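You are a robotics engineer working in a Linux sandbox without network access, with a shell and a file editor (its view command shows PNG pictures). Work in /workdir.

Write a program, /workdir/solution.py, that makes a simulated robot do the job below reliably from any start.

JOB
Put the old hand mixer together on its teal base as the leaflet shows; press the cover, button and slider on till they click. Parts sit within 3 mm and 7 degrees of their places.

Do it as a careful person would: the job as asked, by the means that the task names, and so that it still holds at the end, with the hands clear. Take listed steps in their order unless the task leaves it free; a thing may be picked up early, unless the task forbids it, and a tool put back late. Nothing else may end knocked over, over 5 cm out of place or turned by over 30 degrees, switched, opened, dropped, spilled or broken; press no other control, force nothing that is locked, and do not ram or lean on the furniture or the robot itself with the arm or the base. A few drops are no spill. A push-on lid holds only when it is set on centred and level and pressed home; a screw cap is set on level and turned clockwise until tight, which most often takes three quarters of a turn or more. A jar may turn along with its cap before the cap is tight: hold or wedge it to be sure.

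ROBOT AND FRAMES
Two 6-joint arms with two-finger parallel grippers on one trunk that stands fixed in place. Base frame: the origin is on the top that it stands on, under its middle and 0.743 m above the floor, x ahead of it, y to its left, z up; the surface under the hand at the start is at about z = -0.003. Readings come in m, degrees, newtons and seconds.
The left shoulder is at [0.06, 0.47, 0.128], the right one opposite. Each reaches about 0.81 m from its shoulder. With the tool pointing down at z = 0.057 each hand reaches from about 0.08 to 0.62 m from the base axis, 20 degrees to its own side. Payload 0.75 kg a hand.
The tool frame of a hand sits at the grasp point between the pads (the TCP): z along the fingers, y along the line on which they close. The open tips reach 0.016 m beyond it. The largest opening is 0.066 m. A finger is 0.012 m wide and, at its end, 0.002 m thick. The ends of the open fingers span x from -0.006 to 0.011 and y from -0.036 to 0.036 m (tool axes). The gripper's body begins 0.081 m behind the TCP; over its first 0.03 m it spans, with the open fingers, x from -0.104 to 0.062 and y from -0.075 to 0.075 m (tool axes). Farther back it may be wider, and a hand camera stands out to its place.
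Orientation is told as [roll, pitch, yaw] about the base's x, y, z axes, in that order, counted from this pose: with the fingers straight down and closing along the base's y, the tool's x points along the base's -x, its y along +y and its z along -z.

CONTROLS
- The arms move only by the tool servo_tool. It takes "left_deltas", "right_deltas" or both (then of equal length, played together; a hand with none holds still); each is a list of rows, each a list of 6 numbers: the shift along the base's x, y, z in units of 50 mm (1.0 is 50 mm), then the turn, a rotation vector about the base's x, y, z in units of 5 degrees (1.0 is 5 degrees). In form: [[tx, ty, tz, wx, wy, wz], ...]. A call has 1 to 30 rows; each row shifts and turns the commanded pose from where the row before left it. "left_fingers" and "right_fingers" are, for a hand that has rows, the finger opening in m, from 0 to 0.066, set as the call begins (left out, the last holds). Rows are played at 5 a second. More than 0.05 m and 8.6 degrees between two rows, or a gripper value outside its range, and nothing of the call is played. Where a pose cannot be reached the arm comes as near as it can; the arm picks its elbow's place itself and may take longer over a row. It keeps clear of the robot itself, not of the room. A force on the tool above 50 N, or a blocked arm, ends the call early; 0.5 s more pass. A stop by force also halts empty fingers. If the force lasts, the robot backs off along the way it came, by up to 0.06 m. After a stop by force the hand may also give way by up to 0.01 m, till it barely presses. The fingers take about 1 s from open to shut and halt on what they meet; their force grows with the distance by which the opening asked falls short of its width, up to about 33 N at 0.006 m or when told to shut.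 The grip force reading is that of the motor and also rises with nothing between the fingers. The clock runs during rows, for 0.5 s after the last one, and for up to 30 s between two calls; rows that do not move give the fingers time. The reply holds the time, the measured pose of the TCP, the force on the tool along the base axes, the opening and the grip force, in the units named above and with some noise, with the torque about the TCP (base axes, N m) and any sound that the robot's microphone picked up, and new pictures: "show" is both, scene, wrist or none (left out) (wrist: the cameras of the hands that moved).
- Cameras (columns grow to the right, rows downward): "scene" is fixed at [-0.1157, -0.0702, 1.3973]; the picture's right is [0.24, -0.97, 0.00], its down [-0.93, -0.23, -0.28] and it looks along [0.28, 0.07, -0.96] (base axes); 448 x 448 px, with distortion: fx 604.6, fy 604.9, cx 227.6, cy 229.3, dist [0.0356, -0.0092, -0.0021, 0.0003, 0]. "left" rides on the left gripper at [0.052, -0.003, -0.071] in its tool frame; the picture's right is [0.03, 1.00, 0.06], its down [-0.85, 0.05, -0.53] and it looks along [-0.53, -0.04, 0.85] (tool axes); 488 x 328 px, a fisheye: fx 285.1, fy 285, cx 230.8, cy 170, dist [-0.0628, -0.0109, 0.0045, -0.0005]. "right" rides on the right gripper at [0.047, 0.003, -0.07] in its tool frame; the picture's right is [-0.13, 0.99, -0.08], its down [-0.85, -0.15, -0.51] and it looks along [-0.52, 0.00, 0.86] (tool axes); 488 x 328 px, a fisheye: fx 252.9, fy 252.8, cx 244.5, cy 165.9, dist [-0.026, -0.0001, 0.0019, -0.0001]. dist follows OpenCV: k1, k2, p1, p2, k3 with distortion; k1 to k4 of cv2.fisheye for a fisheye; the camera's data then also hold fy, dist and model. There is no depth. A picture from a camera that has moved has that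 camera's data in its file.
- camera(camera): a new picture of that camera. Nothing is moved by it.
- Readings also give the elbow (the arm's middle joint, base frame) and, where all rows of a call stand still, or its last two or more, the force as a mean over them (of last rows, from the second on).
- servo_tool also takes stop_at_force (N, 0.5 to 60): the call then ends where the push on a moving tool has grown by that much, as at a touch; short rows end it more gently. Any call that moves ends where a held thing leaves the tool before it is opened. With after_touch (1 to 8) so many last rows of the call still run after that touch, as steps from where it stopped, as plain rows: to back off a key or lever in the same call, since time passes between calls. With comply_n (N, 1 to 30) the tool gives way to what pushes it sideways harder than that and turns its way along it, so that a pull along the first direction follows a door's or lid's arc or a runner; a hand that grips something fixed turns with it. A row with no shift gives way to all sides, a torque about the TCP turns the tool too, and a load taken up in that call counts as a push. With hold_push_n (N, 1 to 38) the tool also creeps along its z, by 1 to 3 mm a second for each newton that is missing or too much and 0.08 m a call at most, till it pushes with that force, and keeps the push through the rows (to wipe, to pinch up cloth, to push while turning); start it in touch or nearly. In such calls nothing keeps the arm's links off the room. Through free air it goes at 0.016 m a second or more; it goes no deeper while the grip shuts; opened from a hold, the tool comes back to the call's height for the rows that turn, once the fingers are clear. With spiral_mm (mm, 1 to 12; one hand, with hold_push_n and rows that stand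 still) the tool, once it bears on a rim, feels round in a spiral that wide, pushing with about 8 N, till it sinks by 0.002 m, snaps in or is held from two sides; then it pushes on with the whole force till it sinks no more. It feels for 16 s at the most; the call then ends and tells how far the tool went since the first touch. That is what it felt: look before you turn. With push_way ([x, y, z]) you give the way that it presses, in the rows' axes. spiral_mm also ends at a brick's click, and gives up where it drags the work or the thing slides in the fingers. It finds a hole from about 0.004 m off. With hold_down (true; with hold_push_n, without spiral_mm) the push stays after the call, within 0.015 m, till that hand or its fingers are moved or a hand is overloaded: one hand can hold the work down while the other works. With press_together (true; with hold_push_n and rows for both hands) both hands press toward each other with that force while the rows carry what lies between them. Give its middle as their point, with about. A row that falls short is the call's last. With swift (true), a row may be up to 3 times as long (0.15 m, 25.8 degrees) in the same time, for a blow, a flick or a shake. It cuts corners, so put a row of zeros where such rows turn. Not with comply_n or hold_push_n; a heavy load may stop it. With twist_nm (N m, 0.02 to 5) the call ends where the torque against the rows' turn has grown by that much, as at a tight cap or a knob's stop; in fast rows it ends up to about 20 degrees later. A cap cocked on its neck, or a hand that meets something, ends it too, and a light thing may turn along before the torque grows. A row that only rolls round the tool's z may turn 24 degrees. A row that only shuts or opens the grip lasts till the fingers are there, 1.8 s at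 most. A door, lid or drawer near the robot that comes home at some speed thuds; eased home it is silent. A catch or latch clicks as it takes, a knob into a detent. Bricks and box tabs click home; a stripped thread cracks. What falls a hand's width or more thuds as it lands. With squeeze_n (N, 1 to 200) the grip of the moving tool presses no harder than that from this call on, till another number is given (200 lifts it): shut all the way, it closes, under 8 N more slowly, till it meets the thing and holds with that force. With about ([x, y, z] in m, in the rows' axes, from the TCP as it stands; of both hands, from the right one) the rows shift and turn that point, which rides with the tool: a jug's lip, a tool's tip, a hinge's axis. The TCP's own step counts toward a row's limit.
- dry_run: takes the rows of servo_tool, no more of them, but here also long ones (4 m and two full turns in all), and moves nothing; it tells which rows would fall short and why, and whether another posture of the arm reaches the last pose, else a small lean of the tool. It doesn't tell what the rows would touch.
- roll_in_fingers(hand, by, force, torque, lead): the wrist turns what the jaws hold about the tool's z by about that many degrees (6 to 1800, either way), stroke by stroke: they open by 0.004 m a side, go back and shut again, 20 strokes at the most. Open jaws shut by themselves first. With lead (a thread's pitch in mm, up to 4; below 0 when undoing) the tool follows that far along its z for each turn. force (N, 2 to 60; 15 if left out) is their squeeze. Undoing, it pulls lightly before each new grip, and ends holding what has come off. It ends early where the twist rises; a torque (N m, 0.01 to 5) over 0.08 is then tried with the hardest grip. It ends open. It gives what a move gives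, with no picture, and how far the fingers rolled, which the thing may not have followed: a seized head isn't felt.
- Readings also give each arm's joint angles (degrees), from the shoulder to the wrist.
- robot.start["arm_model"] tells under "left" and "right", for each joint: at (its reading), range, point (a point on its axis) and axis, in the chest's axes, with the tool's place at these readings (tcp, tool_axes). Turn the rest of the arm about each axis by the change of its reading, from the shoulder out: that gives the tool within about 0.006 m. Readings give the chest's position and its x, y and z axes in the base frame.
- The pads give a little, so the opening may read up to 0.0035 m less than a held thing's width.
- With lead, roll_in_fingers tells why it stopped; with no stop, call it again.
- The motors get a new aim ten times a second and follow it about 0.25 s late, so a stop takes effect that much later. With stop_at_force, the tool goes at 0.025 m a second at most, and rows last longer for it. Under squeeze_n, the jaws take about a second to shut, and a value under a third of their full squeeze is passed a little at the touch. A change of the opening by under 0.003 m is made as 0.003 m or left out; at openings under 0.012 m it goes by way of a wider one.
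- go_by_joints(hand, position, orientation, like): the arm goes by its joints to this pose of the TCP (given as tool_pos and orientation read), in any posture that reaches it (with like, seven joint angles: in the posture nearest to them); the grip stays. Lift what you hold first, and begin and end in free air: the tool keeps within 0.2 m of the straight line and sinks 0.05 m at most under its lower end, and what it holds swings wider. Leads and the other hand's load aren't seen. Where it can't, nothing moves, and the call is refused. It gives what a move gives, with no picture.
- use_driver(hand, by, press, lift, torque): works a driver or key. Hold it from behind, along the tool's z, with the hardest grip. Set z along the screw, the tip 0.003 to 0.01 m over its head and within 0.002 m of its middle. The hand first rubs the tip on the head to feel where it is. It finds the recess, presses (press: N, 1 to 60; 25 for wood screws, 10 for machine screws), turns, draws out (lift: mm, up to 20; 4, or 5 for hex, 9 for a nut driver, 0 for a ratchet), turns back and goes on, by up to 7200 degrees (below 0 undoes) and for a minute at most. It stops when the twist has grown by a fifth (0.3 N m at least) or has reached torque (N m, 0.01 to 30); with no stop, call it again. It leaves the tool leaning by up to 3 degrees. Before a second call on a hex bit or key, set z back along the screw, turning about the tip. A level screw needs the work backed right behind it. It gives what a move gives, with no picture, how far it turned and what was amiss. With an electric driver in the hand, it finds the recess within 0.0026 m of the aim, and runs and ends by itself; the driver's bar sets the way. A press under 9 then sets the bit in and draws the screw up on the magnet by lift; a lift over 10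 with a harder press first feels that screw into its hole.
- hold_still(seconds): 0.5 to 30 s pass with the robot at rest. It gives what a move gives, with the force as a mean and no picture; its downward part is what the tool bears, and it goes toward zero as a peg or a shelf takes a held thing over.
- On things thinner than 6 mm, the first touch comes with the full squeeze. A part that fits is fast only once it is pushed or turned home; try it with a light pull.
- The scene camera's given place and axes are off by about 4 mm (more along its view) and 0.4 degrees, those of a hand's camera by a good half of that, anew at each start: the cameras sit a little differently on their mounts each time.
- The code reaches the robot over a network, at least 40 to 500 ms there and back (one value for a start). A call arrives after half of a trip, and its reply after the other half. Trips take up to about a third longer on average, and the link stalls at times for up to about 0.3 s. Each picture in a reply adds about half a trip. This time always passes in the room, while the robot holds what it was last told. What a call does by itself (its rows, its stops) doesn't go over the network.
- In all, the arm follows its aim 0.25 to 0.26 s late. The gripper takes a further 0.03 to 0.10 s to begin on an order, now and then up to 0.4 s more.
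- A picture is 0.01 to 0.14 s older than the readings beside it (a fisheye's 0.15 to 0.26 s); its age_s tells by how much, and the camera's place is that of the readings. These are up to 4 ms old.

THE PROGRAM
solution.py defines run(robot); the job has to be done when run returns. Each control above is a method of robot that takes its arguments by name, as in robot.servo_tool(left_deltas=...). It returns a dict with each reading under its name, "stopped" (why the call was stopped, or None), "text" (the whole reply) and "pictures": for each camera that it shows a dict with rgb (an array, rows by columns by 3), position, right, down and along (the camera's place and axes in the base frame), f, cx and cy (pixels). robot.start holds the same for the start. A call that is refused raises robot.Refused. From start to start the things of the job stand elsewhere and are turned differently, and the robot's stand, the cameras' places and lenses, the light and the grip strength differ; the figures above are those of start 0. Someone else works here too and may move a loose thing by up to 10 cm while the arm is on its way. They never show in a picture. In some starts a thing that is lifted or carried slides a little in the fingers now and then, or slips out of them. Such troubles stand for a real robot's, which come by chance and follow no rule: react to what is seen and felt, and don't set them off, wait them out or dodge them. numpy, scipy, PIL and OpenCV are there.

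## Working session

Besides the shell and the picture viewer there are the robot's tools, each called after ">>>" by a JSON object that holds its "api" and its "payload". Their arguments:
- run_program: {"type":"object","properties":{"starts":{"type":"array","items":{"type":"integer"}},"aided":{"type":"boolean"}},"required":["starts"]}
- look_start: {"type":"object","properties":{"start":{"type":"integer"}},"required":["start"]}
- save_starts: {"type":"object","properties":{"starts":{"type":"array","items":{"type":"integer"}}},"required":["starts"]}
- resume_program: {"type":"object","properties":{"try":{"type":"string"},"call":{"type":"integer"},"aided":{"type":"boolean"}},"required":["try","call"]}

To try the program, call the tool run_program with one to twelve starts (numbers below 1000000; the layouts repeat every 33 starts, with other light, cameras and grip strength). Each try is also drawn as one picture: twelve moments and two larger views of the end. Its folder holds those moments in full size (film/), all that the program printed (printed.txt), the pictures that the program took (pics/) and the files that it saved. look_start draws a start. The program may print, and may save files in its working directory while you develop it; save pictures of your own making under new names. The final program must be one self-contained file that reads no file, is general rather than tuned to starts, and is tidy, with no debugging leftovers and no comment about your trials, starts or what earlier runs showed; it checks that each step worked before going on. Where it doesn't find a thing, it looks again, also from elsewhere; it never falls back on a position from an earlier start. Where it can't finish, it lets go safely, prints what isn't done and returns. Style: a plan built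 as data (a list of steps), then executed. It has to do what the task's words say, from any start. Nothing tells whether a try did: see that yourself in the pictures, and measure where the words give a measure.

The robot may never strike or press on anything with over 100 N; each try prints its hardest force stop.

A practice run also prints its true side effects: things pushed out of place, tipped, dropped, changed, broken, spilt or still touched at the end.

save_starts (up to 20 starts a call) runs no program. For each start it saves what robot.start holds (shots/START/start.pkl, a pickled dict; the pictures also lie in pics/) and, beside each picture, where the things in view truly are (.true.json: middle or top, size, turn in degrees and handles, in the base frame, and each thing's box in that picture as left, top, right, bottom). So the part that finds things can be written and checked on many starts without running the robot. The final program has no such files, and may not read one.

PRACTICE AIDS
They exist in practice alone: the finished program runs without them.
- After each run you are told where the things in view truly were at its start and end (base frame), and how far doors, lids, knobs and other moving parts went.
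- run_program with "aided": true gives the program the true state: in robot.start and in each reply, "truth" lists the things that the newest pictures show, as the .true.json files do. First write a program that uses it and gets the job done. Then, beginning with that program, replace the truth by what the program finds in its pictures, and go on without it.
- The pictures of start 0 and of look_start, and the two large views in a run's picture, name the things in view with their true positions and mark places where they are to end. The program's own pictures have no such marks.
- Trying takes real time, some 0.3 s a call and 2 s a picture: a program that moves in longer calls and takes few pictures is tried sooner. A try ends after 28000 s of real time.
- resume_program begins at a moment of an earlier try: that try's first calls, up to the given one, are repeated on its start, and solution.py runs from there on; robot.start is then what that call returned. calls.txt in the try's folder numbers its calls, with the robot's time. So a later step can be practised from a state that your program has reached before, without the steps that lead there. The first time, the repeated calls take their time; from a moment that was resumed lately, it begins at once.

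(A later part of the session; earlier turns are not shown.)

```bash
cd /workdir; cat > tab.py <<'E'
import json,glob,collections
D=collections.defaultdict(list)
for s in list(range(37))+[66,67,68]:
    seen={}
    for f in glob.glob(f'shots/{s}/pics/*.true.json'):
        for t in json.load(open(f))['things']:
            seen[(t['name'],tuple(t['centre']))]=t
    for k,t in sorted(seen.items()): D[k[0]].append((s,t))
import sys
for n in sys.argv[1:]:
    print(n)
    out=[]
    for s,t in D[n]:
        c=[round(x*1000) for x in t['centre']]
        out.append(f"{s}:{c[0]},{c[1]},{c[2]} y{t['yaw']:.0f} t{t['tilt']}")
    print(' | '.join(out))
    print(' sizes',collections.Counter(tuple(round(x*1000) for x in t['size']) for s,t in D[n]))
print(D.keys(), set(k for n in D for s,t in D[n] for k in t))
E
python3 tab.py "mixer base" "mixer motor" capacitor "switch block" "gear spindle" "gear bridge" "eject spring" "eject plunger" "mixer cover" "eject button" "speed slider" "pine work board" "mixer leaflet"
```

```text
mixer base
0:296,16,29 y-87 t0 | 1:211,-71,30 y-2 t0 | 2:166,66,25 y90 t0 | 3:331,-4,25 y13 t0 | 4:200,21,29 y135 t13 | 5:272,158,25 y166 t0 | 6:217,-62,23 y-92 t0 | 7:179,150,22 y-99 t0 | 8:372,61,25 y136 t0 | 9:319,-45,24 y167 t0 | 10:252,-35,23 y-102 t0 | 11:297,-110,29 y-13 t0 | 12:343,47,30 y-133 t0 | 13:258,-62,32 y146 t0 | 14:220,-78,31 y-154 t0 | 15:175,43,23 y-110 t17 | 16:151,-23,29 y35 t0 | 17:307,29,29 y83 t0 | 18:272,-20,31 y-84 t0 | 19:235,-108,30 y10 t0 | 20:327,2,31 y-180 t0 | 21:202,1,31 y-89 t0 | 22:304,34,26 y101 t0 | 23:231,-12,31 y40 t0 | 24:292,11,22 y12 t0 | 25:298,-26,29 y72 t0 | 26:155,-35,29 y-67 t0 | 27:281,54,22 y74 t0 | 28:256,36,30 y84 t0 | 29:333,-35,30 y-95 t0 | 30:354,121,29 y13 t0 | 31:297,36,25 y29 t0 | 32:376,27,31 y64 t0 |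 33:296,16,29 y-87 t0 | 34:211,-71,30 y-2 t0 | 35:166,66,25 y90 t0 | 36:331,-4,25 y13 t0 | 66:296,16,29 y-87 t0 | 67:211,-71,30 y-2 t0 | 68:166,66,25 y90 t0
 sizes Counter({(177, 79, 30): 5, (169, 75, 29): 5, (172, 76, 30): 3, (167, 74, 29): 3, (179, 79, 31): 3, (180, 80, 31): 3, (177, 79, 31): 3, (170, 75, 29): 2, (178, 79, 31): 2, (176, 78, 30): 2, (174, 77, 30): 2, (177, 78, 30): 1, (173, 77, 30): 1, (171, 76, 29): 1, (179, 80, 31): 1, (175, 78, 30): 1, (166, 74, 29): 1, (170, 76, 29): 1})
mixer motor
0:409,130,32 y174 t0 | 1:415,59,33 y63 t0 | 2:383,102,28 y-61 t0 | 3:386,189,27 y161 t0 | 4:462,94,32 y-174 t0 | 5:472,-20,28 y162 t0 | 6:373,35,26 y97 t0 | 7:360,43,25 y83 t0 | 8:430,353,28 y100 t0 | 9:359,241,27 y-14 t0 | 10:410,-42,25 y-77 t0 | 11:357,60,32 y173 t0 | 12:359,262,33 y-148 t0 | 13:379,156,35 y-55 t0 | 14:400,167,34 y-151 t0 | 15:437,122,29 y-64 t0 | 16:363,157,31 y61 t0 | 17:425,167,32 y-120 t0 | 18:382,-30,34 y-94 t0 | 19:432,-25,33 y104 t0 | 20:390,156,34 y24 t0 | 21:371,200,34 y-118 t0 | 22:400,3,29 y74 t0 | 23:423,45,34 y-108 t0 | 24:387,170,24 y-24 t0 | 25:459,50,32 y57 t0 | 26:392,70,32 y111 t0 | 27:444,246,25 y-73 t0 | 28:390,108,33 y-106 t0 | 29:464,-44,33 y-112 t0 | 30:465,283,32 y-145 t0 | 31:479,190,28 y3 t0 | 32:482,18,33 y71 t0 | 33:409,130,32 y174 t0 | 34:415,59,33 y63 t0 | 35:383,102,28 y-61 t0 | 36:386,189,27 y161 t0 | 66:409,130,32 y174 t0 | 67:415,59,33 y63 t0 | 68:383,102,28 y-61 t0
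 sizes Counter({(133, 43, 36): 8, (134, 44, 37): 5, (129, 42, 35): 4, (125, 41, 34): 4, (127, 41, 35): 4, (132, 43, 36): 3, (135, 44, 37): 3, (127, 42, 35): 2, (128, 42, 35): 2, (131, 43, 36): 2, (126, 41, 35): 1, (130, 42, 36): 1, (133, 43, 37): 1})
capacitor
0:263,186,31 y95 t0 | 1:216,60,32 y-109 t0 | 2:273,-157,28 y-23 t0 | 3:312,-268,27 y-76 t0 | 4:232,357,32 y-45 t0 | 5:208,-35,28 y-59 t0 | 6:316,-88,26 y-86 t0 | 7:280,65,24 y13 t0 | 8:372,-50,28 y123 t0 | 9:232,-214,26 y172 t0 | 10:148,197,25 y124 t0 | 11:172,-151,31 y137 t0 | 12:180,-276,32 y-167 t0 | 13:228,353,35 y-60 t0 | 14:270,-174,33 y-117 t0 | 15:222,219,28 y-95 t0 | 16:279,-220,31 y55 t0 | 17:220,299,31 y75 t0 | 18:368,337,16 y-71 t0 | 19:365,29,33 y48 t0 | 20:219,-325,33 y25 t0 | 21:335,-214,33 y-172 t0 | 22:269,-116,28 y21 t0 | 23:210,-193,33 y127 t0 | 24:273,-133,24 y-106 t0 | 25:327,107,31 y-159 t0 | 26:187,116,31 y-42 t0 | 27:235,353,25 y-160 t0 | 28:207,131,32 y-75 t0 | 29:310,-170,32 y-169 t0 | 30:207,190,32 y27 t0 | 31:385,-234,28 y-153 t0 | 32:350,254,33 y-72 t0 | 33:263,186,31 y95 t0 | 34:216,60,32 y-109 t0 | 35:273,-158,28 y-23 t0 | 36:312,-268,27 y-76 t0 | 66:263,186,31 y95 t0 | 67:216,60,32 y-109 t0 | 68:273,-158,28 y-23 t0
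 sizes Counter({(15, 15, 34): 12, (16, 16, 35): 12, (16, 16, 36): 9, (15, 15, 33): 4, (15, 15, 35): 3})
switch block
0:333,323,56 y177 t0 | 1:290,283,56 y146 t0 | 2:268,297,53 y147 t0 | 3:289,287,52 y98 t0 | 4:344,355,57 y115 t0 | 5:369,311,53 y120 t0 | 6:330,298,52 y-168 t0 | 7:325,316,49 y124 t0 | 8:363,410,53 y56 t0 | 9:330,294,52 y-117 t0 | 10:337,290,50 y41 t0 | 11:352,310,57 y-13 t0 | 12:337,344,58 y35 t0 | 13:308,328,61 y-152 t0 | 14:316,319,58 y-62 t0 | 15:388,349,53 y43 t0 | 16:306,331,57 y-24 t0 | 17:353,283,56 y-84 t0 | 18:322,295,58 y-53 t0 | 19:406,245,58 y-14 t0 | 20:372,299,59 y-89 t0 | 21:324,366,59 y-118 t0 | 22:394,264,53 y-67 t0 | 23:351,381,59 y20 t0 | 24:297,307,48 y175 t0 | 25:408,265,57 y144 t0 | 26:291,320,57 y63 t0 | 27:395,317,49 y-64 t0 | 28:332,321,58 y-8 t0 | 29:426,306,56 y-112 t0 | 30:389,321,58 y-109 t0 | 31:437,242,53 y-170 t0 | 32:419,322,58 y9 t0 | 33:333,323,56 y177 t0 | 34:290,283,56 y146 t0 | 35:268,297,53 y147 t0 | 36:289,287,52 y98 t0 | 66:333,323,56 y177 t0 | 67:290,283,56 y146 t0 | 68:268,297,53 y147 t0
 sizes Counter({(20, 18, 87): 12, (19, 17, 83): 8, (20, 18, 86): 5, (19, 17, 84): 4, (19, 17, 82): 4, (20, 18, 88): 3, (19, 17, 85): 3, (18, 17, 81): 1})
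gear spindle
0:124,273,9 y156 t116 | 0:253,272,21 y-153 t0 | 1:218,197,22 y-145 t0 | 1:249,392,18 y39 t0 | 2:187,238,17 y-108 t0 | 2:375,435,13 y-168 t0 | 3:221,202,17 y94 t0 | 3:228,141,17 y137 t0 | 4:120,338,9 y-159 t117 | 4:267,279,21 y-15 t0 | 5:235,418,5 y-176 t116 | 5:287,251,17 y108 t0 | 6:254,173,15 y93 t0 | 6:256,238,15 y154 t0 | 7:258,198,14 y91 t0 | 7:260,259,14 y-130 t0 | 8:147,240,6 y149 t116 | 8:161,57,6 y-50 t116 | 9:227,154,15 y138 t0 | 9:405,397,11 y132 t0 | 10:226,174,15 y137 t0 | 10:303,435,11 y32 t0 | 11:264,165,20 y143 t0 | 11:266,229,20 y84 t0 | 12:146,245,17 y-171 t0 | 12:315,415,17 y157 t0 | 13:226,242,24 y-82 t0 | 13:229,177,24 y89 t0 | 14:118,25,10 y-118 t116 | 14:252,232,22 y-77 t0 | 15:290,211,17 y-166 t0 | 15:296,274,17 y93 t0 | 16:228,191,20 y-179 t0 | 16:228,255,20 y17 t0 | 17:264,188,21 y-22 t0 | 17:276,248,21 y62 t0 | 18:238,158,23 y157 t0 | 18:424,357,19 y88 t0 | 19:284,366,10 y112 t116 | 19:393,350,10 y-2 t90 | 20:129,2,11 y-159 t116 | 20:277,258,23 y80 t0 | 21:114,209,11 y-153 t116 | 21:250,218,23 y-156 t0 | 22:153,129,6 y-94 t90 | 22:165,-92,6 y-89 t90 | 23:266,246,22 y-85 t0 | 23:268,311,22 y34 t0 | 24:226,164,14 y38 t0 | 24:331,404,10 y-168 t0 | 25:164,105,9 y84 t90 | 25:326,373,9 y-38 t116 | 26:202,236,21 y-83 t0 | 26:210,173,21 y23 t0 | 27:157,179,11 y148 t0 | 27:167,289,11 y-107 t0 | 28:253,188,22 y-42 t0 | 28:255,252,22 y115 t0 | 29:217,86,18 y49 t0 | 29:455,369,18 y-105 t0 | 30:147,133,9 y89 t117 | 30:277,409,9 y151 t116 | 31:195,176,5 y70 t116 | 31:324,146,17 y-31 t0 | 32:269,416,19 y91 t0 | 32:302,213,23 y-103 t0 | 33:118,273,9 y157 t116 | 33:253,272,21 y-153 t0 | 34:218,197,22 y-145 t0 | 34:249,392,18 y39 t0 | 35:187,238,17 y-108 t0 | 35:375,435,13 y-168 t0 | 36:221,202,17 y94 t0 | 36:228,141,17 y137 t0 | 66:125,273,10 y92 t90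 | 66:253,272,21 y-153 t0 | 67:218,197,22 y-145 t0 | 67:249,392,18 y39 t0 | 68:187,238,17 y-108 t0 | 68:375,435,13 y-168 t0
 sizes Counter({(27, 27, 42): 16, (27, 27, 41): 16, (25, 25, 39): 14, (26, 26, 41): 14, (26, 26, 40): 12, (25, 25, 40): 8})
gear bridge
0:227,-113,30 y-59 t0 | 1:324,83,30 y-100 t0 | 2:161,-180,26 y-63 t0 | 3:202,-252,25 y138 t0 | 4:350,-313,30 y171 t0 | 5:466,-254,26 y-168 t0 | 6:251,-256,24 y-142 t0 | 7:167,-377,5 y-75 t0 | 8:271,-303,26 y82 t0 | 9:276,-342,24 y-133 t0 | 10:223,-260,23 y-54 t0 | 11:173,-266,29 y-10 t0 | 12:181,-24,30 y55 t0 | 13:169,-272,33 y-144 t0 | 14:290,-334,31 y-11 t0 | 15:332,-298,26 y69 t0 | 16:198,-144,29 y-141 t0 | 17:146,10,29 y-166 t0 | 18:201,-268,31 y39 t0 | 19:297,-9,31 y175 t0 | 20:201,-223,32 y-140 t0 | 21:315,25,31 y116 t0 | 22:330,-109,26 y-137 t0 | 23:328,156,31 y-22 t0 | 24:215,-178,22 y114 t0 | 25:280,-262,29 y-95 t0 | 26:304,29,29 y11 t0 | 27:170,-37,-2 y3 t108 | 28:179,-148,30 y84 t0 | 29:220,-109,30 y113 t0 | 30:234,-26,30 y-108 t0 | 31:383,-179,26 y38 t0 | 32:160,-136,9 y-3 t90 | 33:227,-113,30 y-59 t0 | 34:324,83,30 y-100 t0 | 35:161,-180,26 y-63 t0 | 36:202,-252,25 y138 t0 | 66:227,-113,30 y-59 t0 | 67:324,83,30 y-100 t0 | 68:161,-180,26 y-63 t0
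 sizes Counter({(21, 51, 30): 9, (22, 54, 32): 8, (22, 53, 31): 7, (20, 50, 30): 4, (21, 52, 31): 4, (22, 53, 32): 4, (21, 51, 31): 3, (21, 53, 31): 1})
eject spring
0:217,121,21 y-78 t0 | 1:181,34,22 y-163 t0 | 2:170,-96,17 y144 t0 | 3:368,-273,17 y-35 t0 | 4:238,-237,21 y47 t0 | 5:246,31,17 y-41 t0 | 6:190,-258,15 y-173 t0 | 7:328,-364,14 y-166 t0 | 8:491,-86,17 y56 t0 | 9:345,-411,15 y-35 t0 | 10:155,13,15 y-42 t0 | 11:239,75,20 y-4 t0 | 12:448,-255,21 y-49 t0 | 13:241,-258,24 y75 t0 | 14:229,-207,22 y-24 t0 | 15:174,-189,17 y-66 t0 | 16:241,-281,20 y-45 t0 | 17:120,-221,21 y123 t0 | 18:325,-148,23 y138 t0 | 19:214,-462,4 y-6 t0 | 20:294,-127,23 y114 t0 | 21:318,-239,23 y170 t0 | 22:208,-149,18 y103 t0 | 23:270,98,22 y-110 t0 | 24:333,-394,-4 y177 t90 | 25:184,-35,2 y-90 t90 | 26:281,-15,21 y-30 t0 | 27:211,45,14 y-148 t0 | 28:147,-258,22 y-74 t0 | 29:214,12,5 y80 t90 | 30:251,-391,21 y58 t0 | 31:242,-293,17 y-21 t0 | 32:198,95,5 y87 t90 | 33:217,121,21 y-78 t0 | 34:181,34,22 y-163 t0 | 35:170,-96,17 y144 t0 | 36:368,-273,17 y-35 t0 | 66:217,121,21 y-78 t0 | 67:181,34,22 y-163 t0 | 68:170,-96,17 y144 t0
 sizes Counter({(13, 12, 13): 17, (13, 13, 14): 15, (14, 13, 14): 7, (13, 12, 14): 1})
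eject plunger
0:220,-5,32 y129 t0 | 1:377,-256,33 y148 t0 | 2:372,348,29 y107 t0 | 3:199,297,28 y54 t0 | 4:238,-174,33 y171 t0 | 5:297,-368,29 y-171 t0 | 6:186,-409,27 y130 t0 | 7:184,-11,25 y-110 t0 | 8:244,-217,29 y-57 t0 | 9:211,-162,27 y15 t0 | 10:402,-183,26 y-142 t0 | 11:182,-342,32 y143 t0 | 12:322,-127,33 y64 t0 | 13:334,-363,36 y-83 t0 | 14:385,-395,34 y47 t0 | 15:270,-31,29 y156 t0 | 16:244,-181,32 y-9 t0 | 17:141,-294,32 y-51 t0 | 18:155,-231,34 y-30 t0 | 19:358,-109,34 y57 t0 | 20:207,358,34 y58 t0 | 21:201,273,34 y-176 t0 | 22:285,262,29 y-87 t0 | 23:205,386,34 y51 t0 | 24:162,22,25 y56 t0 | 25:220,-229,32 y60 t0 | 26:221,-422,15 y23 t0 | 27:418,-179,26 y64 t0 | 28:448,-256,33 y33 t0 | 29:390,221,33 y170 t0 | 30:488,-256,33 y-134 t0 | 31:201,-395,11 y-92 t0 | 32:230,-324,34 y-75 t0 | 33:220,-5,32 y129 t0 | 34:377,-256,33 y148 t0 | 35:372,348,29 y107 t0 | 36:199,297,28 y54 t0 | 66:220,-5,32 y129 t0 | 67:377,-256,33 y148 t0 | 68:372,348,29 y107 t0
 sizes Counter({(17, 16, 36): 13, (18, 17, 37): 11, (18, 17, 38): 9, (17, 16, 35): 4, (17, 17, 37): 3})
mixer cover
0:509,-219,39 y176 t121 | 1:452,-273,43 y-87 t121 | 2:388,-337,39 y116 t121 | 3:369,-163,38 y-169 t121 | 4:449,-182,43 y24 t121 | 5:265,-242,39 y-67 t121 | 6:349,-280,37 y-65 t121 | 7:280,-214,35 y-86 t121 | 8:364,-197,39 y-98 t121 | 9:380,-284,61 y85 t0 | 10:365,-422,24 y29 t139 | 11:370,-284,43 y-73 t121 | 12:287,-362,44 y-99 t121 | 13:375,-229,69 y80 t0 | 14:407,-268,66 y52 t0 | 15:324,-184,39 y-67 t121 | 16:317,-357,42 y-80 t121 | 17:309,-306,42 y6 t121 | 18:317,-315,44 y-105 t121 | 19:400,-398,44 y89 t121 | 20:357,-208,45 y-82 t121 | 21:288,-406,32 y26 t136 | 22:519,-231,34 y80 t162 | 23:364,-199,45 y-89 t121 | 24:435,-274,35 y70 t121 | 25:491,-261,35 y89 t139 | 26:412,-197,43 y85 t121 | 27:381,-370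,25 y171 t103 | 28:283,-179,44 y-125 t121 | 29:463,-283,43 y174 t121 | 30:343,-282,44 y-10 t121 | 31:374,-442,31 y10 t139 | 32:482,-340,36 y8 t139 | 33:509,-216,39 y178 t121 | 34:451,-274,43 y-87 t121 | 35:385,-339,39 y114 t121 | 36:370,-162,38 y-170 t121 | 66:509,-215,39 y178 t121 | 67:448,-274,43 y-86 t121 | 68:390,-336,39 y117 t121
 sizes Counter({(177, 79, 103): 8, (169, 75, 98): 4, (172, 76, 100): 3, (167, 74, 97): 3, (179, 79, 104): 3, (180, 80, 105): 3, (170, 75, 99): 2, (176, 78, 102): 2, (174, 77, 101): 2, (177, 78, 103): 1, (178, 79, 104): 1, (169, 75, 99): 1, (173, 77, 100): 1, (171, 76, 99): 1, (179, 80, 104): 1, (175, 78, 102): 1, (166, 74, 97): 1, (178, 79, 103): 1, (170, 76, 99): 1})
eject button
0:220,-291,22 y-44 t0 | 1:262,-381,23 y116 t0 | 2:443,-190,17 y114 t0 | 3:266,-383,17 y118 t0 | 4:240,-309,21 y-13 t0 | 5:359,-369,18 y-23 t0 | 6:239,-387,15 y-25 t0 | 7:253,-353,14 y-120 t0 | 8:285,-160,18 y123 t0 | 9:188,-184,16 y71 t0 | 10:172,-176,15 y77 t0 | 11:245,-194,21 y111 t0 | 12:226,-369,22 y-166 t0 | 13:453,-267,25 y122 t0 | 14:207,-291,23 y-92 t0 | 15:269,-309,18 y127 t0 | 16:154,-152,21 y121 t0 | 17:178,-341,22 y-123 t0 | 18:148,-140,24 y176 t0 | 19:407,-247,23 y62 t0 | 20:165,-90,23 y-58 t0 | 21:217,-183,23 y-9 t0 | 22:302,-401,18 y-76 t0 | 23:238,-243,23 y-51 t0 | 24:299,-461,-3 y-13 t180 | 25:383,-277,21 y65 t0 | 26:281,-276,21 y176 t0 | 27:213,-305,15 y52 t0 | 28:330,-362,22 y-159 t0 | 29:307,-295,23 y-74 t0 | 30:265,-144,22 y-101 t0 | 31:502,-192,18 y33 t0 | 32:325,-251,23 y-41 t0 | 33:220,-291,22 y-44 t0 | 34:262,-381,23 y116 t0 | 35:443,-190,17 y114 t0 | 36:266,-383,17 y118 t0 | 66:220,-291,22 y-44 t0 | 67:262,-381,23 y116 t0 | 68:443,-190,17 y114 t0
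 sizes Counter({(20, 20, 15): 20, (19, 19, 14): 15, (19, 19, 15): 4, (18, 18, 14): 1})
speed slider
0:340,385,21 y-36 t0 | 1:344,311,22 y27 t0 | 2:123,295,17 y-101 t0 | 3:119,176,0 y79 t90 | 4:311,160,21 y-63 t0 | 5:170,324,-1 y76 t180 | 6:175,151,15 y-59 t0 | 7:368,378,-3 y-12 t90 | 8:306,230,17 y-1 t0 | 9:198,82,15 y56 t0 | 10:205,76,15 y-177 t0 | 11:195,177,20 y-3 t0 | 12:179,97,21 y86 t0 | 13:347,316,24 y124 t0 | 14:245,364,5 y-12 t0 | 15:328,76,17 y-166 t0 | 16:154,242,20 y110 t0 | 17:223,134,21 y129 t0 | 18:136,50,6 y69 t0 | 19:306,100,22 y-125 t0 | 20:209,208,23 y90 t0 | 21:370,303,23 y63 t0 | 22:341,321,18 y92 t0 | 23:425,354,22 y97 t0 | 24:201,218,14 y92 t0 | 25:466,256,21 y-95 t0 | 26:297,130,21 y96 t0 | 27:265,165,14 y-58 t0 | 28:194,336,22 y-35 t0 | 29:393,363,6 y177 t0 | 30:309,321,21 y176 t0 | 31:320,193,17 y69 t0 | 32:251,337,23 y-26 t0 | 33:340,385,21 y-36 t0 | 34:344,311,22 y27 t0 | 35:123,295,17 y-101 t0 | 36:97,167,0 y123 t180 | 66:340,385,21 y-36 t0 | 67:344,311,22 y27 t0 | 68:123,295,17 y-101 t0
 sizes Counter({(22, 15, 14): 19, (21, 14, 13): 13, (20, 14, 13): 4, (21, 15, 14): 3, (21, 14, 14): 1})
pine work board
0:329,18,6 y-87 t0 | 1:325,-36,7 y-79 t0 | 2:285,-20,1 y-83 t0 | 3:308,-45,2 y-84 t0 | 4:356,22,5 y-84 t0 | 5:348,-14,1 y-91 t0 | 6:314,-31,-1 y-91 t0 | 7:312,3,-1 y-92 t0 | 8:358,64,2 y-86 t0 | 9:308,-45,-1 y-85 t0 | 10:288,-20,-1 y-90 t0 | 11:321,-38,5 y-92 t0 | 12:314,-4,5 y-91 t0 | 13:304,-23,8 y-87 t0 | 14:332,-25,7 y-86 t0 | 15:333,5,2 y-96 t0 | 16:293,-10,4 y-90 t0 | 17:284,-12,6 y-102 t0 | 18:291,-37,8 y-92 t0 | 19:348,-74,6 y-94 t0 | 20:321,-12,7 y-94 t0 | 21:324,20,7 y-87 t0 | 22:350,-52,2 y-91 t0 | 23:325,40,6 y-92 t0 | 24:309,-20,-1 y-83 t0 | 25:348,-68,5 y-93 t0 | 26:296,-18,5 y-83 t0 | 27:346,4,-1 y-90 t0 | 28:308,-16,6 y-92 t0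 | 29:368,-19,7 y-95 t0 | 30:351,-20,5 y-90 t0 | 31:377,-55,2 y-93 t0 | 32:351,15,7 y-94 t0 | 33:329,18,6 y-87 t0 | 34:325,-36,7 y-79 t0 | 35:285,-20,1 y-83 t0 | 36:308,-45,2 y-84 t0 | 66:329,18,6 y-87 t0 | 67:325,-36,7 y-79 t0 | 68:285,-20,1 y-83 t0
 sizes Counter({(744, 296, 17): 3, (723, 287, 17): 3, (774, 308, 18): 3, (767, 305, 18): 3, (736, 292, 17): 2, (766, 304, 18): 2, (734, 292, 17): 2, (779, 310, 18): 2, (768, 305, 18): 2, (732, 291, 17): 2, (765, 304, 18): 1, (773, 307, 18): 1, (748, 297, 17): 1, (740, 294, 17): 1, (780, 310, 18): 1, (775, 308, 18): 1, (757, 301, 17): 1, (763, 303, 18): 1, (730, 290, 17): 1, (753, 299, 17): 1, (769, 305, 18): 1, (762, 303, 18): 1, (722, 287, 17): 1, (770, 306, 18): 1, (755, 300, 17): 1, (738, 293, 17): 1})
mixer leaflet
0:605,63,130 y-86 t0 | 1:649,23,132 y-89 t0 | 2:598,97,125 y-83 t0 | 3:604,43,126 y-82 t0 | 4:635,49,129 y-84 t0 | 5:636,19,125 y-88 t0 | 6:612,35,123 y-88 t0 | 7:595,-17,123 y-97 t0 | 8:628,97,126 y-85 t0 | 9:586,74,123 y-88 t0 | 10:600,51,123 y-95 t0 | 11:644,45,128 y-86 t0 | 12:580,6,129 y-91 t0 | 13:596,-36,132 y-90 t0 | 14:599,19,131 y-85 t0 | 15:631,34,125 y-91 t0 | 16:587,9,128 y-93 t0 | 17:616,-123,130 y-89 t0 | 18:637,51,132 y-100 t0 | 19:621,-97,130 y-94 t0 | 20:587,-60,131 y-95 t0 | 21:596,31,131 y-88 t0 | 22:626,-64,126 y-89 t0 | 23:625,11,130 y-93 t0 | 24:634,11,123 y-91 t0 | 25:631,-61,129 y-92 t0 | 26:590,-59,129 y-86 t0 | 27:615,4,124 y-91 t0 | 28:611,-19,130 y-91 t0 | 29:647,-45,132 y-95 t0 | 30:630,-19,129 y-90 t0 | 31:655,-46,126 y-93 t0 | 32:630,-3,132 y-94 t0 | 33:605,63,130 y-86 t0 | 34:649,23,132 y-89 t0 | 35:598,97,125 y-83 t0 | 36:604,43,126 y-82 t0 | 66:605,63,130 y-86 t0 | 67:649,23,132 y-89 t0 | 68:598,97,125 y-83 t0
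 sizes Counter({(420, 193, 265): 40})
dict_keys(['capacitor', 'eject button', 'eject plunger', 'eject spring', 'gear bridge', 'gear spindle', 'mixer base', 'mixer cover', 'mixer leaflet', 'mixer motor', 'pine work board', 'speed slider', 'switch block', 'lid', 'pot of basil', 'canister']) {'tilt', 'box', 'size', 'handles', 'foot_top_z', 'yaw', 'centre', 'name'}
```

>>> {"api": "look_start", "payload": {"start": 9}}

```text
t: 0.0
left_tool_pos: [0.2865, 0.0206, 0.221]
left_orientation: [1.2, 0.7, -0.5]
left_force: [-0.2, -1.3, 0.1]
left_torque: [-0.04, -0.01, 0.01]
left_opening: 0.0661
left_grasp_force: 0.0
left_joint angles: [63.3, 34.4, 0.0, 40.4, 0.1, 106.6, 62.7]
left_elbow: [0.158, 0.2748, 0.3418]
right_tool_pos: [0.3315, -0.2572, 0.2863]
right_orientation: [-0.9, 0.9, 0.0]
right_force: [-0.5, 0.5, -0.6]
right_torque: [0.04, 0.01, -0.01]
right_opening: 0.0661
right_grasp_force: 0.1
right_joint angles: [38.2, -0.9, 0.0, 79.9, -0.2, 102.2, 38.1]
right_elbow: [0.1031, -0.436, 0.429]
chest position: [-0.0, 0.0001, 0.128]
chest axes: [[1.0, 0.0, 0.0], [0.0, 1.0, 0.0], [0.0, 0.0, 1.0]]
pictures: runs/003_start9/pics/000_scene.png, runs/003_start9/pics/000_right.png, runs/003_start9/pics/000_left.png
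```

```bash
cd /workdir; grep -l handles shots/*/pics/*.true.json | head -3; python3 - <<'E'
import json,glob,pickle,numpy as np
n=0
for f in sorted(glob.glob('shots/*/pics/*scene.true.json')):
    for t in json.load(open(f))['things']:
        if ('handles' in t or t['name'] in('lid','pot of basil','canister')) and n<6: print(f,t);n+=1
np.set_printoptions(precision=3,suppress=True,linewidth=200)
for s in list(range(0,12))+[33,66]:
    d=pickle.load(open(f'shots/{s}/start.pkl','rb'))
    p=d['pictures']
    print(s,d['left_tool_pos'],d['right_tool_pos'],d['chest position'][2],p['scene']['position'],p['scene']['f'],p['scene']['rgb'].shape,[ (p[h]['f'],p[h]['rgb'].shape,p[h].get('model')) for h in('left','right')])
E
```

```text
shots/22/pics/000_left.true.json
shots/22/pics/000_right.true.json
shots/22/pics/000_scene.true.json
shots/10/pics/000_scene.true.json {'name': 'pot of basil', 'centre': [0.668, -0.432, 0.116], 'size': [0.16, 0.16, 0.25], 'yaw': 113.0, 'tilt': 0, 'foot_top_z': [-0.009, 0.241], 'box': [163, 26, 217, 111]}
shots/11/pics/000_scene.true.json {'name': 'pot of basil', 'centre': [0.683, -0.459, 0.121], 'size': [0.16, 0.16, 0.25], 'yaw': 113.0, 'tilt': 0, 'foot_top_z': [-0.004, 0.246], 'box': [184, 79, 238, 164]}
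shots/14/pics/000_scene.true.json {'name': 'pot of basil', 'centre': [0.645, -0.497, 0.123], 'size': [0.16, 0.16, 0.25], 'yaw': 114.0, 'tilt': 0, 'foot_top_z': [-0.002, 0.248], 'box': [113, 56, 142, 137]}
shots/15/pics/000_scene.true.json {'name': 'pot of basil', 'centre': [0.65, -0.506, 0.118], 'size': [0.16, 0.16, 0.25], 'yaw': 109.0, 'tilt': 0, 'foot_top_z': [-0.007, 0.243]}
shots/16/pics/000_scene.true.json {'name': 'pot of basil', 'centre': [0.564, -0.483, 0.121], 'size': [0.16, 0.16, 0.25], 'yaw': 107.0, 'tilt': 0, 'foot_top_z': [-0.004, 0.246], 'box': [208, 80, 249, 145]}
shots/18/pics/000_scene.true.json {'name': 'pot of basil', 'centre': [0.605, -0.532, 0.125], 'size': [0.16, 0.16, 0.25], 'yaw': 105.0, 'tilt': 0, 'foot_top_z': [0.0, 0.25], 'box': [442, 168, 455, 252]}
0 [0.3143, 0.1617, 0.2268] [0.3263, -0.1324, 0.2269] 0.128 [-0.116 -0.07   1.397] 604.6 (448, 448, 3) [(285.1, (328, 488, 3), 'fisheye'), (252.9, (328, 488, 3), 'fisheye')]
1 [0.3401, 0.0919, 0.2293] [0.311, -0.1656, 0.2305] 0.1281 [-0.807  1.434  1.427] 604.6 (448, 448, 3) [(271.3, (328, 488, 3), 'fisheye'), (286.5, (328, 488, 3), 'fisheye')]
2 [0.3413, 0.0873, 0.2228] [0.3193, -0.1488, 0.2239] 0.128 [-0.388  0.824  1.569] 616.7 (448, 448, 3) [(266.4, (328, 488, 3), 'fisheye'), (277.7, (328, 488, 3), 'fisheye')]
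3 [0.3386, 0.0976, 0.2229] [0.3646, -0.2024, 0.2251] 0.1279 [-0.142 -0.007  1.315] 610.6 (448, 448, 3) [(260.2, (328, 488, 3), 'fisheye'), (248.8, (328, 488, 3), 'fisheye')]
4 [0.3402, 0.0935, 0.2267] [0.3056, -0.1769, 0.252] 0.1281 [-0.305  0.6    1.114] 603.1 (448, 448, 3) [(284.9, (328, 488, 3), 'fisheye'), (248.2, (328, 488, 3), 'fisheye')]
5 [0.3092, 0.1719, 0.2854] [0.3213, -0.1447, 0.2494] 0.128 [-0.048 -0.175  1.374] 616.7 (448, 448, 3) [(266.1, (328, 488, 3), 'fisheye'), (283.1, (328, 488, 3), 'fisheye')]
6 [0.3477, 0.058, 0.2204] [0.295, -0.1947, 0.285] 0.1281 [-0.104  0.344  0.851] 397.9 (448, 448, 3) [(264.3, (328, 488, 3), 'fisheye'), (290.0, (328, 488, 3), 'fisheye')]
7 [0.3152, 0.16, 0.2217] [0.3151, -0.1569, 0.2219] 0.1279 [-0.292  0.721  1.081] 616.7 (448, 448, 3) [(250.9, (328, 488, 3), 'fisheye'), (271.9, (328, 488, 3), 'fisheye')]
8 [0.3317, 0.1227, 0.2578] [0.3166, -0.1547, 0.2246] 0.128 [-0.025  0.172  1.027] 353.2 (448, 448, 3) [(276.3, (328, 488, 3), 'fisheye'), (264.3, (328, 488, 3), 'fisheye')]
9 [0.2865, 0.0206, 0.221] [0.3315, -0.2572, 0.2863] 0.128 [-0.141  0.283  1.37 ] 562.0 (448, 448, 3) [(263.3, (328, 488, 3), 'fisheye'), (277.3, (328, 488, 3), 'fisheye')]
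10 [0.346, 0.0646, 0.2188] [0.4295, -0.3731, 0.221] 0.128 [-0.142  0.557  0.869] 473.5 (448, 448, 3) [(278.8, (328, 488, 3), 'fisheye'), (276.5, (328, 488, 3), 'fisheye')]
11 [0.3508, 0.0373, 0.2256] [0.4146, -0.353, 0.2547] 0.1281 [-0.288  0.819  0.892] 610.6 (448, 448, 3) [(262.6, (328, 488, 3), 'fisheye'), (263.2, (328, 488, 3), 'fisheye')]
33 [0.3183, 0.1535, 0.2266] [0.3235, -0.1416, 0.2493] 0.1281 [-0.713  1.075  1.06 ] 604.6 (448, 448, 3) [(259.2, (328, 488, 3), 'fisheye'), (268.0, (328, 488, 3), 'fisheye')]
66 [0.3135, 0.164, 0.2532] [0.3168, -0.1552, 0.227] 0.128 [-0.716  1.06   1.074] 604.6 (448, 448, 3) [(295.4, (328, 488, 3), 'fisheye'), (275.0, (328, 488, 3), 'fisheye')]
```

```bash
cd /workdir; python3 -c "
import json
for t in json.load(open('shots/22/pics/000_scene.true.json'))['things']:
    if 'handles' in t: print(t)
import cv2,numpy as np
im=cv2.imread('runs/003_start9/pics/000_scene.png')
cv2.imwrite('v/a.png',cv2.resize(im,None,fx=2,fy=2,interpolation=cv2.INTER_CUBIC))
"
cat > solution.py <<'E'
import numpy as np, os, sys, pickle, time
from scipy.spatial.transform import Rotation as Rot
R0=np.diag([-1.,1,-1])
def pose(r,h):
    return np.array(r[h+'_tool_pos']), Rot.from_euler('xyz',r[h+'_orientation'],degrees=True).as_matrix()@R0
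def run(robot):
    print(os.getcwd(), sys.path, os.path.exists('/workdir/tab.py'), [a for a in dir(robot) if not a.startswith('_')])
    r=robot.start
    print(r.get('truth'))
    cmd={h:pose(r,h) for h in('left','right')}
    def move(h,p,rpy,show='none'):
        R=Rot.from_euler('xyz',rpy,degrees=True).as_matrix()@R0
        dp=np.array(p)-cmd[h][0]; dw=Rot.from_matrix(R@cmd[h][1].T).as_rotvec(degrees=True)
        n=int(max(np.linalg.norm(dp)/0.03,np.linalg.norm(dw)/7))+1
        rows=[list(dp/n/0.05)+list(dw/n/5)]*n+[[0]*6]*2
        r=robot.servo_tool(**{h+'_deltas':rows},show=show)
        cmd[h]=(np.array(p),R)
        print(h,p,rpy,'->',r[h+'_tool_pos'],r[h+'_orientation'],r[h+'_force'],r['stopped'],r['t'])
        return r
    move('right',[0.3,-0.35,0.3],[0,0,0])
    r=move('left',[0.35,0.06,0.3],[0,-25,0],'wrist')
    print(r['text']); print(r.keys())
    for z in (0.27,0.2,0.13):
        for y in (0.22,0.12,0.02,-0.08):
            r=move('left',[0.52+ (z-0.2)*0.45,y,z],[0,-25,0],'wrist')
E
```

```text
{'name': 'lid', 'centre': [0.659, 0.43, 0.131], 'size': [0.108, 0.108, 0.042], 'yaw': -47.0, 'tilt': 0, 'foot_top_z': [0.11, 0.153], 'handles': [[0.659, 0.43, 0.148]], 'box': [18, 11, 70, 59]}
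```

View /workdir/v/a.png

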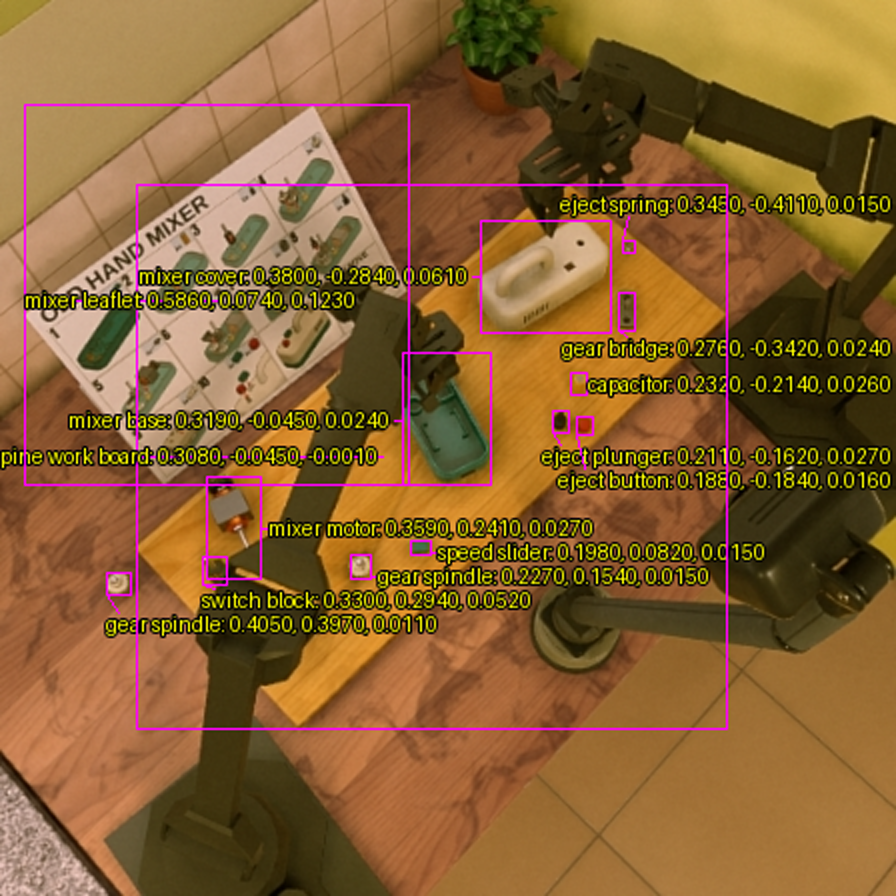

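>>> {"api": "run_program", "payload": {"starts": [0], "aided": true}}

```text
start 0: the program ran to its end; ended at 32 s after 14 calls; force stops 0; side effects: none; picture: runs/004_start0/film.png
truly, at the start (base frame, m): mixer base middle [0.296, 0.016, 0.029], turned -87.0 degrees; mixer motor middle [0.409, 0.13, 0.032], turned 174.0 degrees; capacitor middle [0.263, 0.186, 0.031], turned 95.0 degrees; switch block middle [0.333, 0.323, 0.056], turned 177.0 degrees; gear spindle middle [0.124, 0.273, 0.009], turned 156.0 degrees; gear spindle middle [0.253, 0.272, 0.021], turned -153.0 degrees; gear bridge middle [0.227, -0.113, 0.03], turned -59.0 degrees; eject spring middle [0.217, 0.121, 0.021], turned -78.0 degrees; eject plunger middle [0.22, -0.005, 0.032], turned 129.0 degrees; mixer cover middle [0.509, -0.219, 0.039], turned 176.0 degrees; eject button middle [0.22, -0.291, 0.022], turned -44.0 degrees; speed slider middle [0.34, 0.385, 0.021], turned -36.0 degrees; pine work board middle [0.329, 0.018, 0.006], turned -87.0 degrees; mixer leaflet middle [0.605, 0.063, 0.13], turned -86.0 degrees
truly, at the end (base frame, m): mixer base middle [0.296, 0.016, 0.029], turned -87.0 degrees; mixer motor middle [0.409, 0.13, 0.032], turned 174.0 degrees; capacitor middle [0.263, 0.186, 0.031], turned 95.0 degrees; switch block middle [0.333, 0.323, 0.056], turned 177.0 degrees; gear spindle middle [0.124, 0.273, 0.009], turned 156.0 degrees; gear spindle middle [0.253, 0.272, 0.021], turned -153.0 degrees; gear bridge middle [0.227, -0.113, 0.03], turned -59.0 degrees; eject spring middle [0.217, 0.121, 0.021], turned -78.0 degrees; eject plunger middle [0.22, -0.005, 0.032], turned 129.0 degrees; mixer cover middle [0.509, -0.219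, 0.039], turned 176.0 degrees; eject button middle [0.22, -0.291, 0.022], turned -44.0 degrees; speed slider middle [0.34, 0.385, 0.021], turned -36.0 degrees; mixer leaflet middle [0.605, 0.063, 0.13], turned -86.0 degrees; pine work board middle [0.329, 0.018, 0.006], turned -87.0 degrees; lid middle [0.559, 0.542, 0.136], turned -92.0 degrees; canister middle [0.559, 0.542, 0.063], turned -92.0 degrees
force: [-2.41, 5.34, -3.18]
left_torque: [0.02, 0.1, -0.01]
left_opening: 0.0661
left_grasp_force: 0.1
left_joint angles: [63.1, 24.0, 0.0, 46.1, -22.4, 97.5, 57.3]
left_elbow: [0.1401, 0.3119, 0.3779]
right_tool_pos: [0.3014, -0.3479, 0.3019]
right_orientation: [0.6, -0.1, -0.2]
right_force: [2.6, 1.8, 2.4]
right_mean force: [3.11, 2.0, 1.91]
right_torque: [-0.03, -0.05, -0.04]
right_opening: 0.0661
right_grasp_force: 0.0
right_joint angles: [26.5, -15.5, 0.0, 92.2, 0.5, 102.9, 26.7]
right_elbow: [0.04, -0.48, 0.4329]
left joints allow a turn about the tool's z of: [230.0, -110.0]
chest position: [-0.0001, -0.0001, 0.128]
chest axes: [[1.0, 0.0, 0.0], [0.0, 1.0, 0.0], [0.0, 0.0, 1.0]]
dict_keys(['stopped', 'text', 't', 'left_tool_pos', 'left_orientation', 'left_force', 'left_mean force', 'left_torque', 'left_opening', 'left_grasp_force', 'left_joint angles', 'left_elbow', 'right_tool_pos', 'right_orientation', 'right_force', 'right_mean force', 'right_torque', 'right_opening', 'right_grasp_force', 'right_joint angles', 'right_elbow', "left joints allow a turn about the tool's z of", 'chest position', 'chest axes', 'truth', 'pictures'])
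left [0.5515, 0.22, 0.27] [0, -25, 0] -> [0.5504, 0.2205, 0.2662] [-0.2, -24.5, 0.0] [-7.6, 3.8, -3.9] None 8.0
left [0.5515, 0.12, 0.27] [0, -25, 0] -> [0.5533, 0.1585, 0.2687] [-0.4, -25.1, -0.3] [0.5, -0.6, 1.3] None 9.5
left [0.5515, 0.02, 0.27] [0, -25, 0] -> [0.552, 0.1567, 0.2648] [0.0, -24.6, -0.4] [-2.6, 2.4, -1.7] None 10.7
left [0.5515, -0.08, 0.27] [0, -25, 0] -> [0.5522, 0.1557, 0.2636] [0.0, -24.6, -0.2] [-2.4, 2.3, -0.3] None 11.8
left [0.52, 0.22, 0.2] [0, -25, 0] -> [0.5184, 0.4533, 0.1929] [-0.9, -24.1, 0.1] [5.0, -0.8, 0.8] None 15.5
left [0.52, 0.12, 0.2] [0, -25, 0] -> [0.5141, 0.3564, 0.1949] [-0.4, -24.4, -0.3] [-4.4, 1.8, -1.2] None 17.6
left [0.52, 0.02, 0.2] [0, -25, 0] -> [0.5152, 0.2569, 0.1951] [-0.1, -24.5, -0.4] [-4.7, 3.2, -3.3] None 19.7
left [0.52, -0.08, 0.2] [0, -25, 0] -> [0.5158, 0.1568, 0.1939] [0.2, -24.5, -0.6] [-5.8, 4.2, -2.1] None 21.8
left [0.4885, 0.22, 0.13] [0, -25, 0] -> [0.484, 0.4528, 0.1237] [-0.9, -24.2, 0.0] [4.4, -0.9, 0.0] None 25.3
left [0.4885, 0.12, 0.13] [0, -25, 0] -> [0.4817, 0.3568, 0.1254] [-0.5, -24.5, -0.2] [-4.4, 2.0, -0.9] None 27.4
left [0.4885, 0.02, 0.13] [0, -25, 0] -> [0.4821, 0.2582, 0.1261] [-0.1, -24.6, -0.4] [-3.3, 2.8, -0.9] None 29.6
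left [0.4885, -0.08, 0.13] [0, -25, 0] -> [0.4831, 0.1582, 0.1246] [0.1, -24.6, -0.5] [-3.1, 2.5, -0.7] None 31.7
```

```bash
cd /workdir; ls runs/004_start0 runs/004_start0/*/ | head -80 | tr '\n' ' '; head -c 1200 runs/004_start0/printed.txt; echo; head -5 runs/004_start0/calls.txt | cut -c1-300; cat > mont.py <<'E'
import cv2,numpy as np,sys
def mont(ims,cols,scale=1,out='v/a.png',rot=False,labels=None):
    ims=[cv2.imread(i) if isinstance(i,str) else i for i in ims]
    if rot: ims=[i[::-1,::-1] for i in ims]
    ims=[cv2.resize(np.ascontiguousarray(i),None,fx=scale,fy=scale,interpolation=cv2.INTER_CUBIC if scale>1 else cv2.INTER_AREA) for i in ims]
    h=max(i.shape[0] for i in ims);w=max(i.shape[1] for i in ims)
    rows=(len(ims)+cols-1)//cols
    M=np.zeros((rows*h,cols*w,3),np.uint8)
    for k,i in enumerate(ims):
        y,x=k//cols*h,k%cols*w
        M[y:y+i.shape[0],x:x+i.shape[1]]=i
        if labels: 
            cv2.putText(M,str(labels[k]),(x+3,y+13),0,0.45,(0,0,0),3);cv2.putText(M,str(labels[k]),(x+3,y+13),0,0.45,(255,255,255),1)
    cv2.imwrite(out,M)
if __name__=='__main__':
    import os
    a=sys.argv
    mont(a[5:],int(a[2]),float(a[3]),a[1],a[4]=='r',[os.path.basename(x)[:-4] for x in a[5:]])
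E
python3 mont.py v/a.png 2 1.8 r runs/004_start0/pics/00[1249]_left.png
```

```text
[{'name': 'mixer base', 'centre': [0.296, 0.016, 0.029], 'size': [0.172, 0.076, 0.03], 'yaw': -87.0, 'tilt': 0, 'foot_top_z': [0.014, 0.044]}, {'name': 'mixer motor', 'centre': [0.409, 0.13, 0.032], 'size': [0.129, 0.042, 0.035], 'yaw': 174.0, 'tilt': 0, 'foot_top_z': [0.014, 0.05]}, {'name': 'capacitor', 'centre': [0.263, 0.186, 0.031], 'size': [0.015, 0.015, 0.034], 'yaw': 95.0, 'tilt': 0, 'foot_top_z': [0.014, 0.049]}, {'name': 'switch block', 'centre': [0.333, 0.323, 0.056], 'size': [0.019, 0.017, 0.084], 'yaw': 177.0, 'tilt': 0, 'foot_top_z': [0.014, 0.098]}, {'name': 'gear spindle', 'centre': [0.124, 0.273, 0.009], 'size': [0.026, 0.026, 0.04], 'yaw': 156.0, 'tilt': 116, 'foot_top_z': [-0.013, 0.032]}, {'name': 'gear spindle', 'centre': [0.253
1 2.7 s servo_tool
2 4.8 s servo_tool
3 8.0 s servo_tool
4 9.5 s servo_tool
5 10.7 s servo_tool
```

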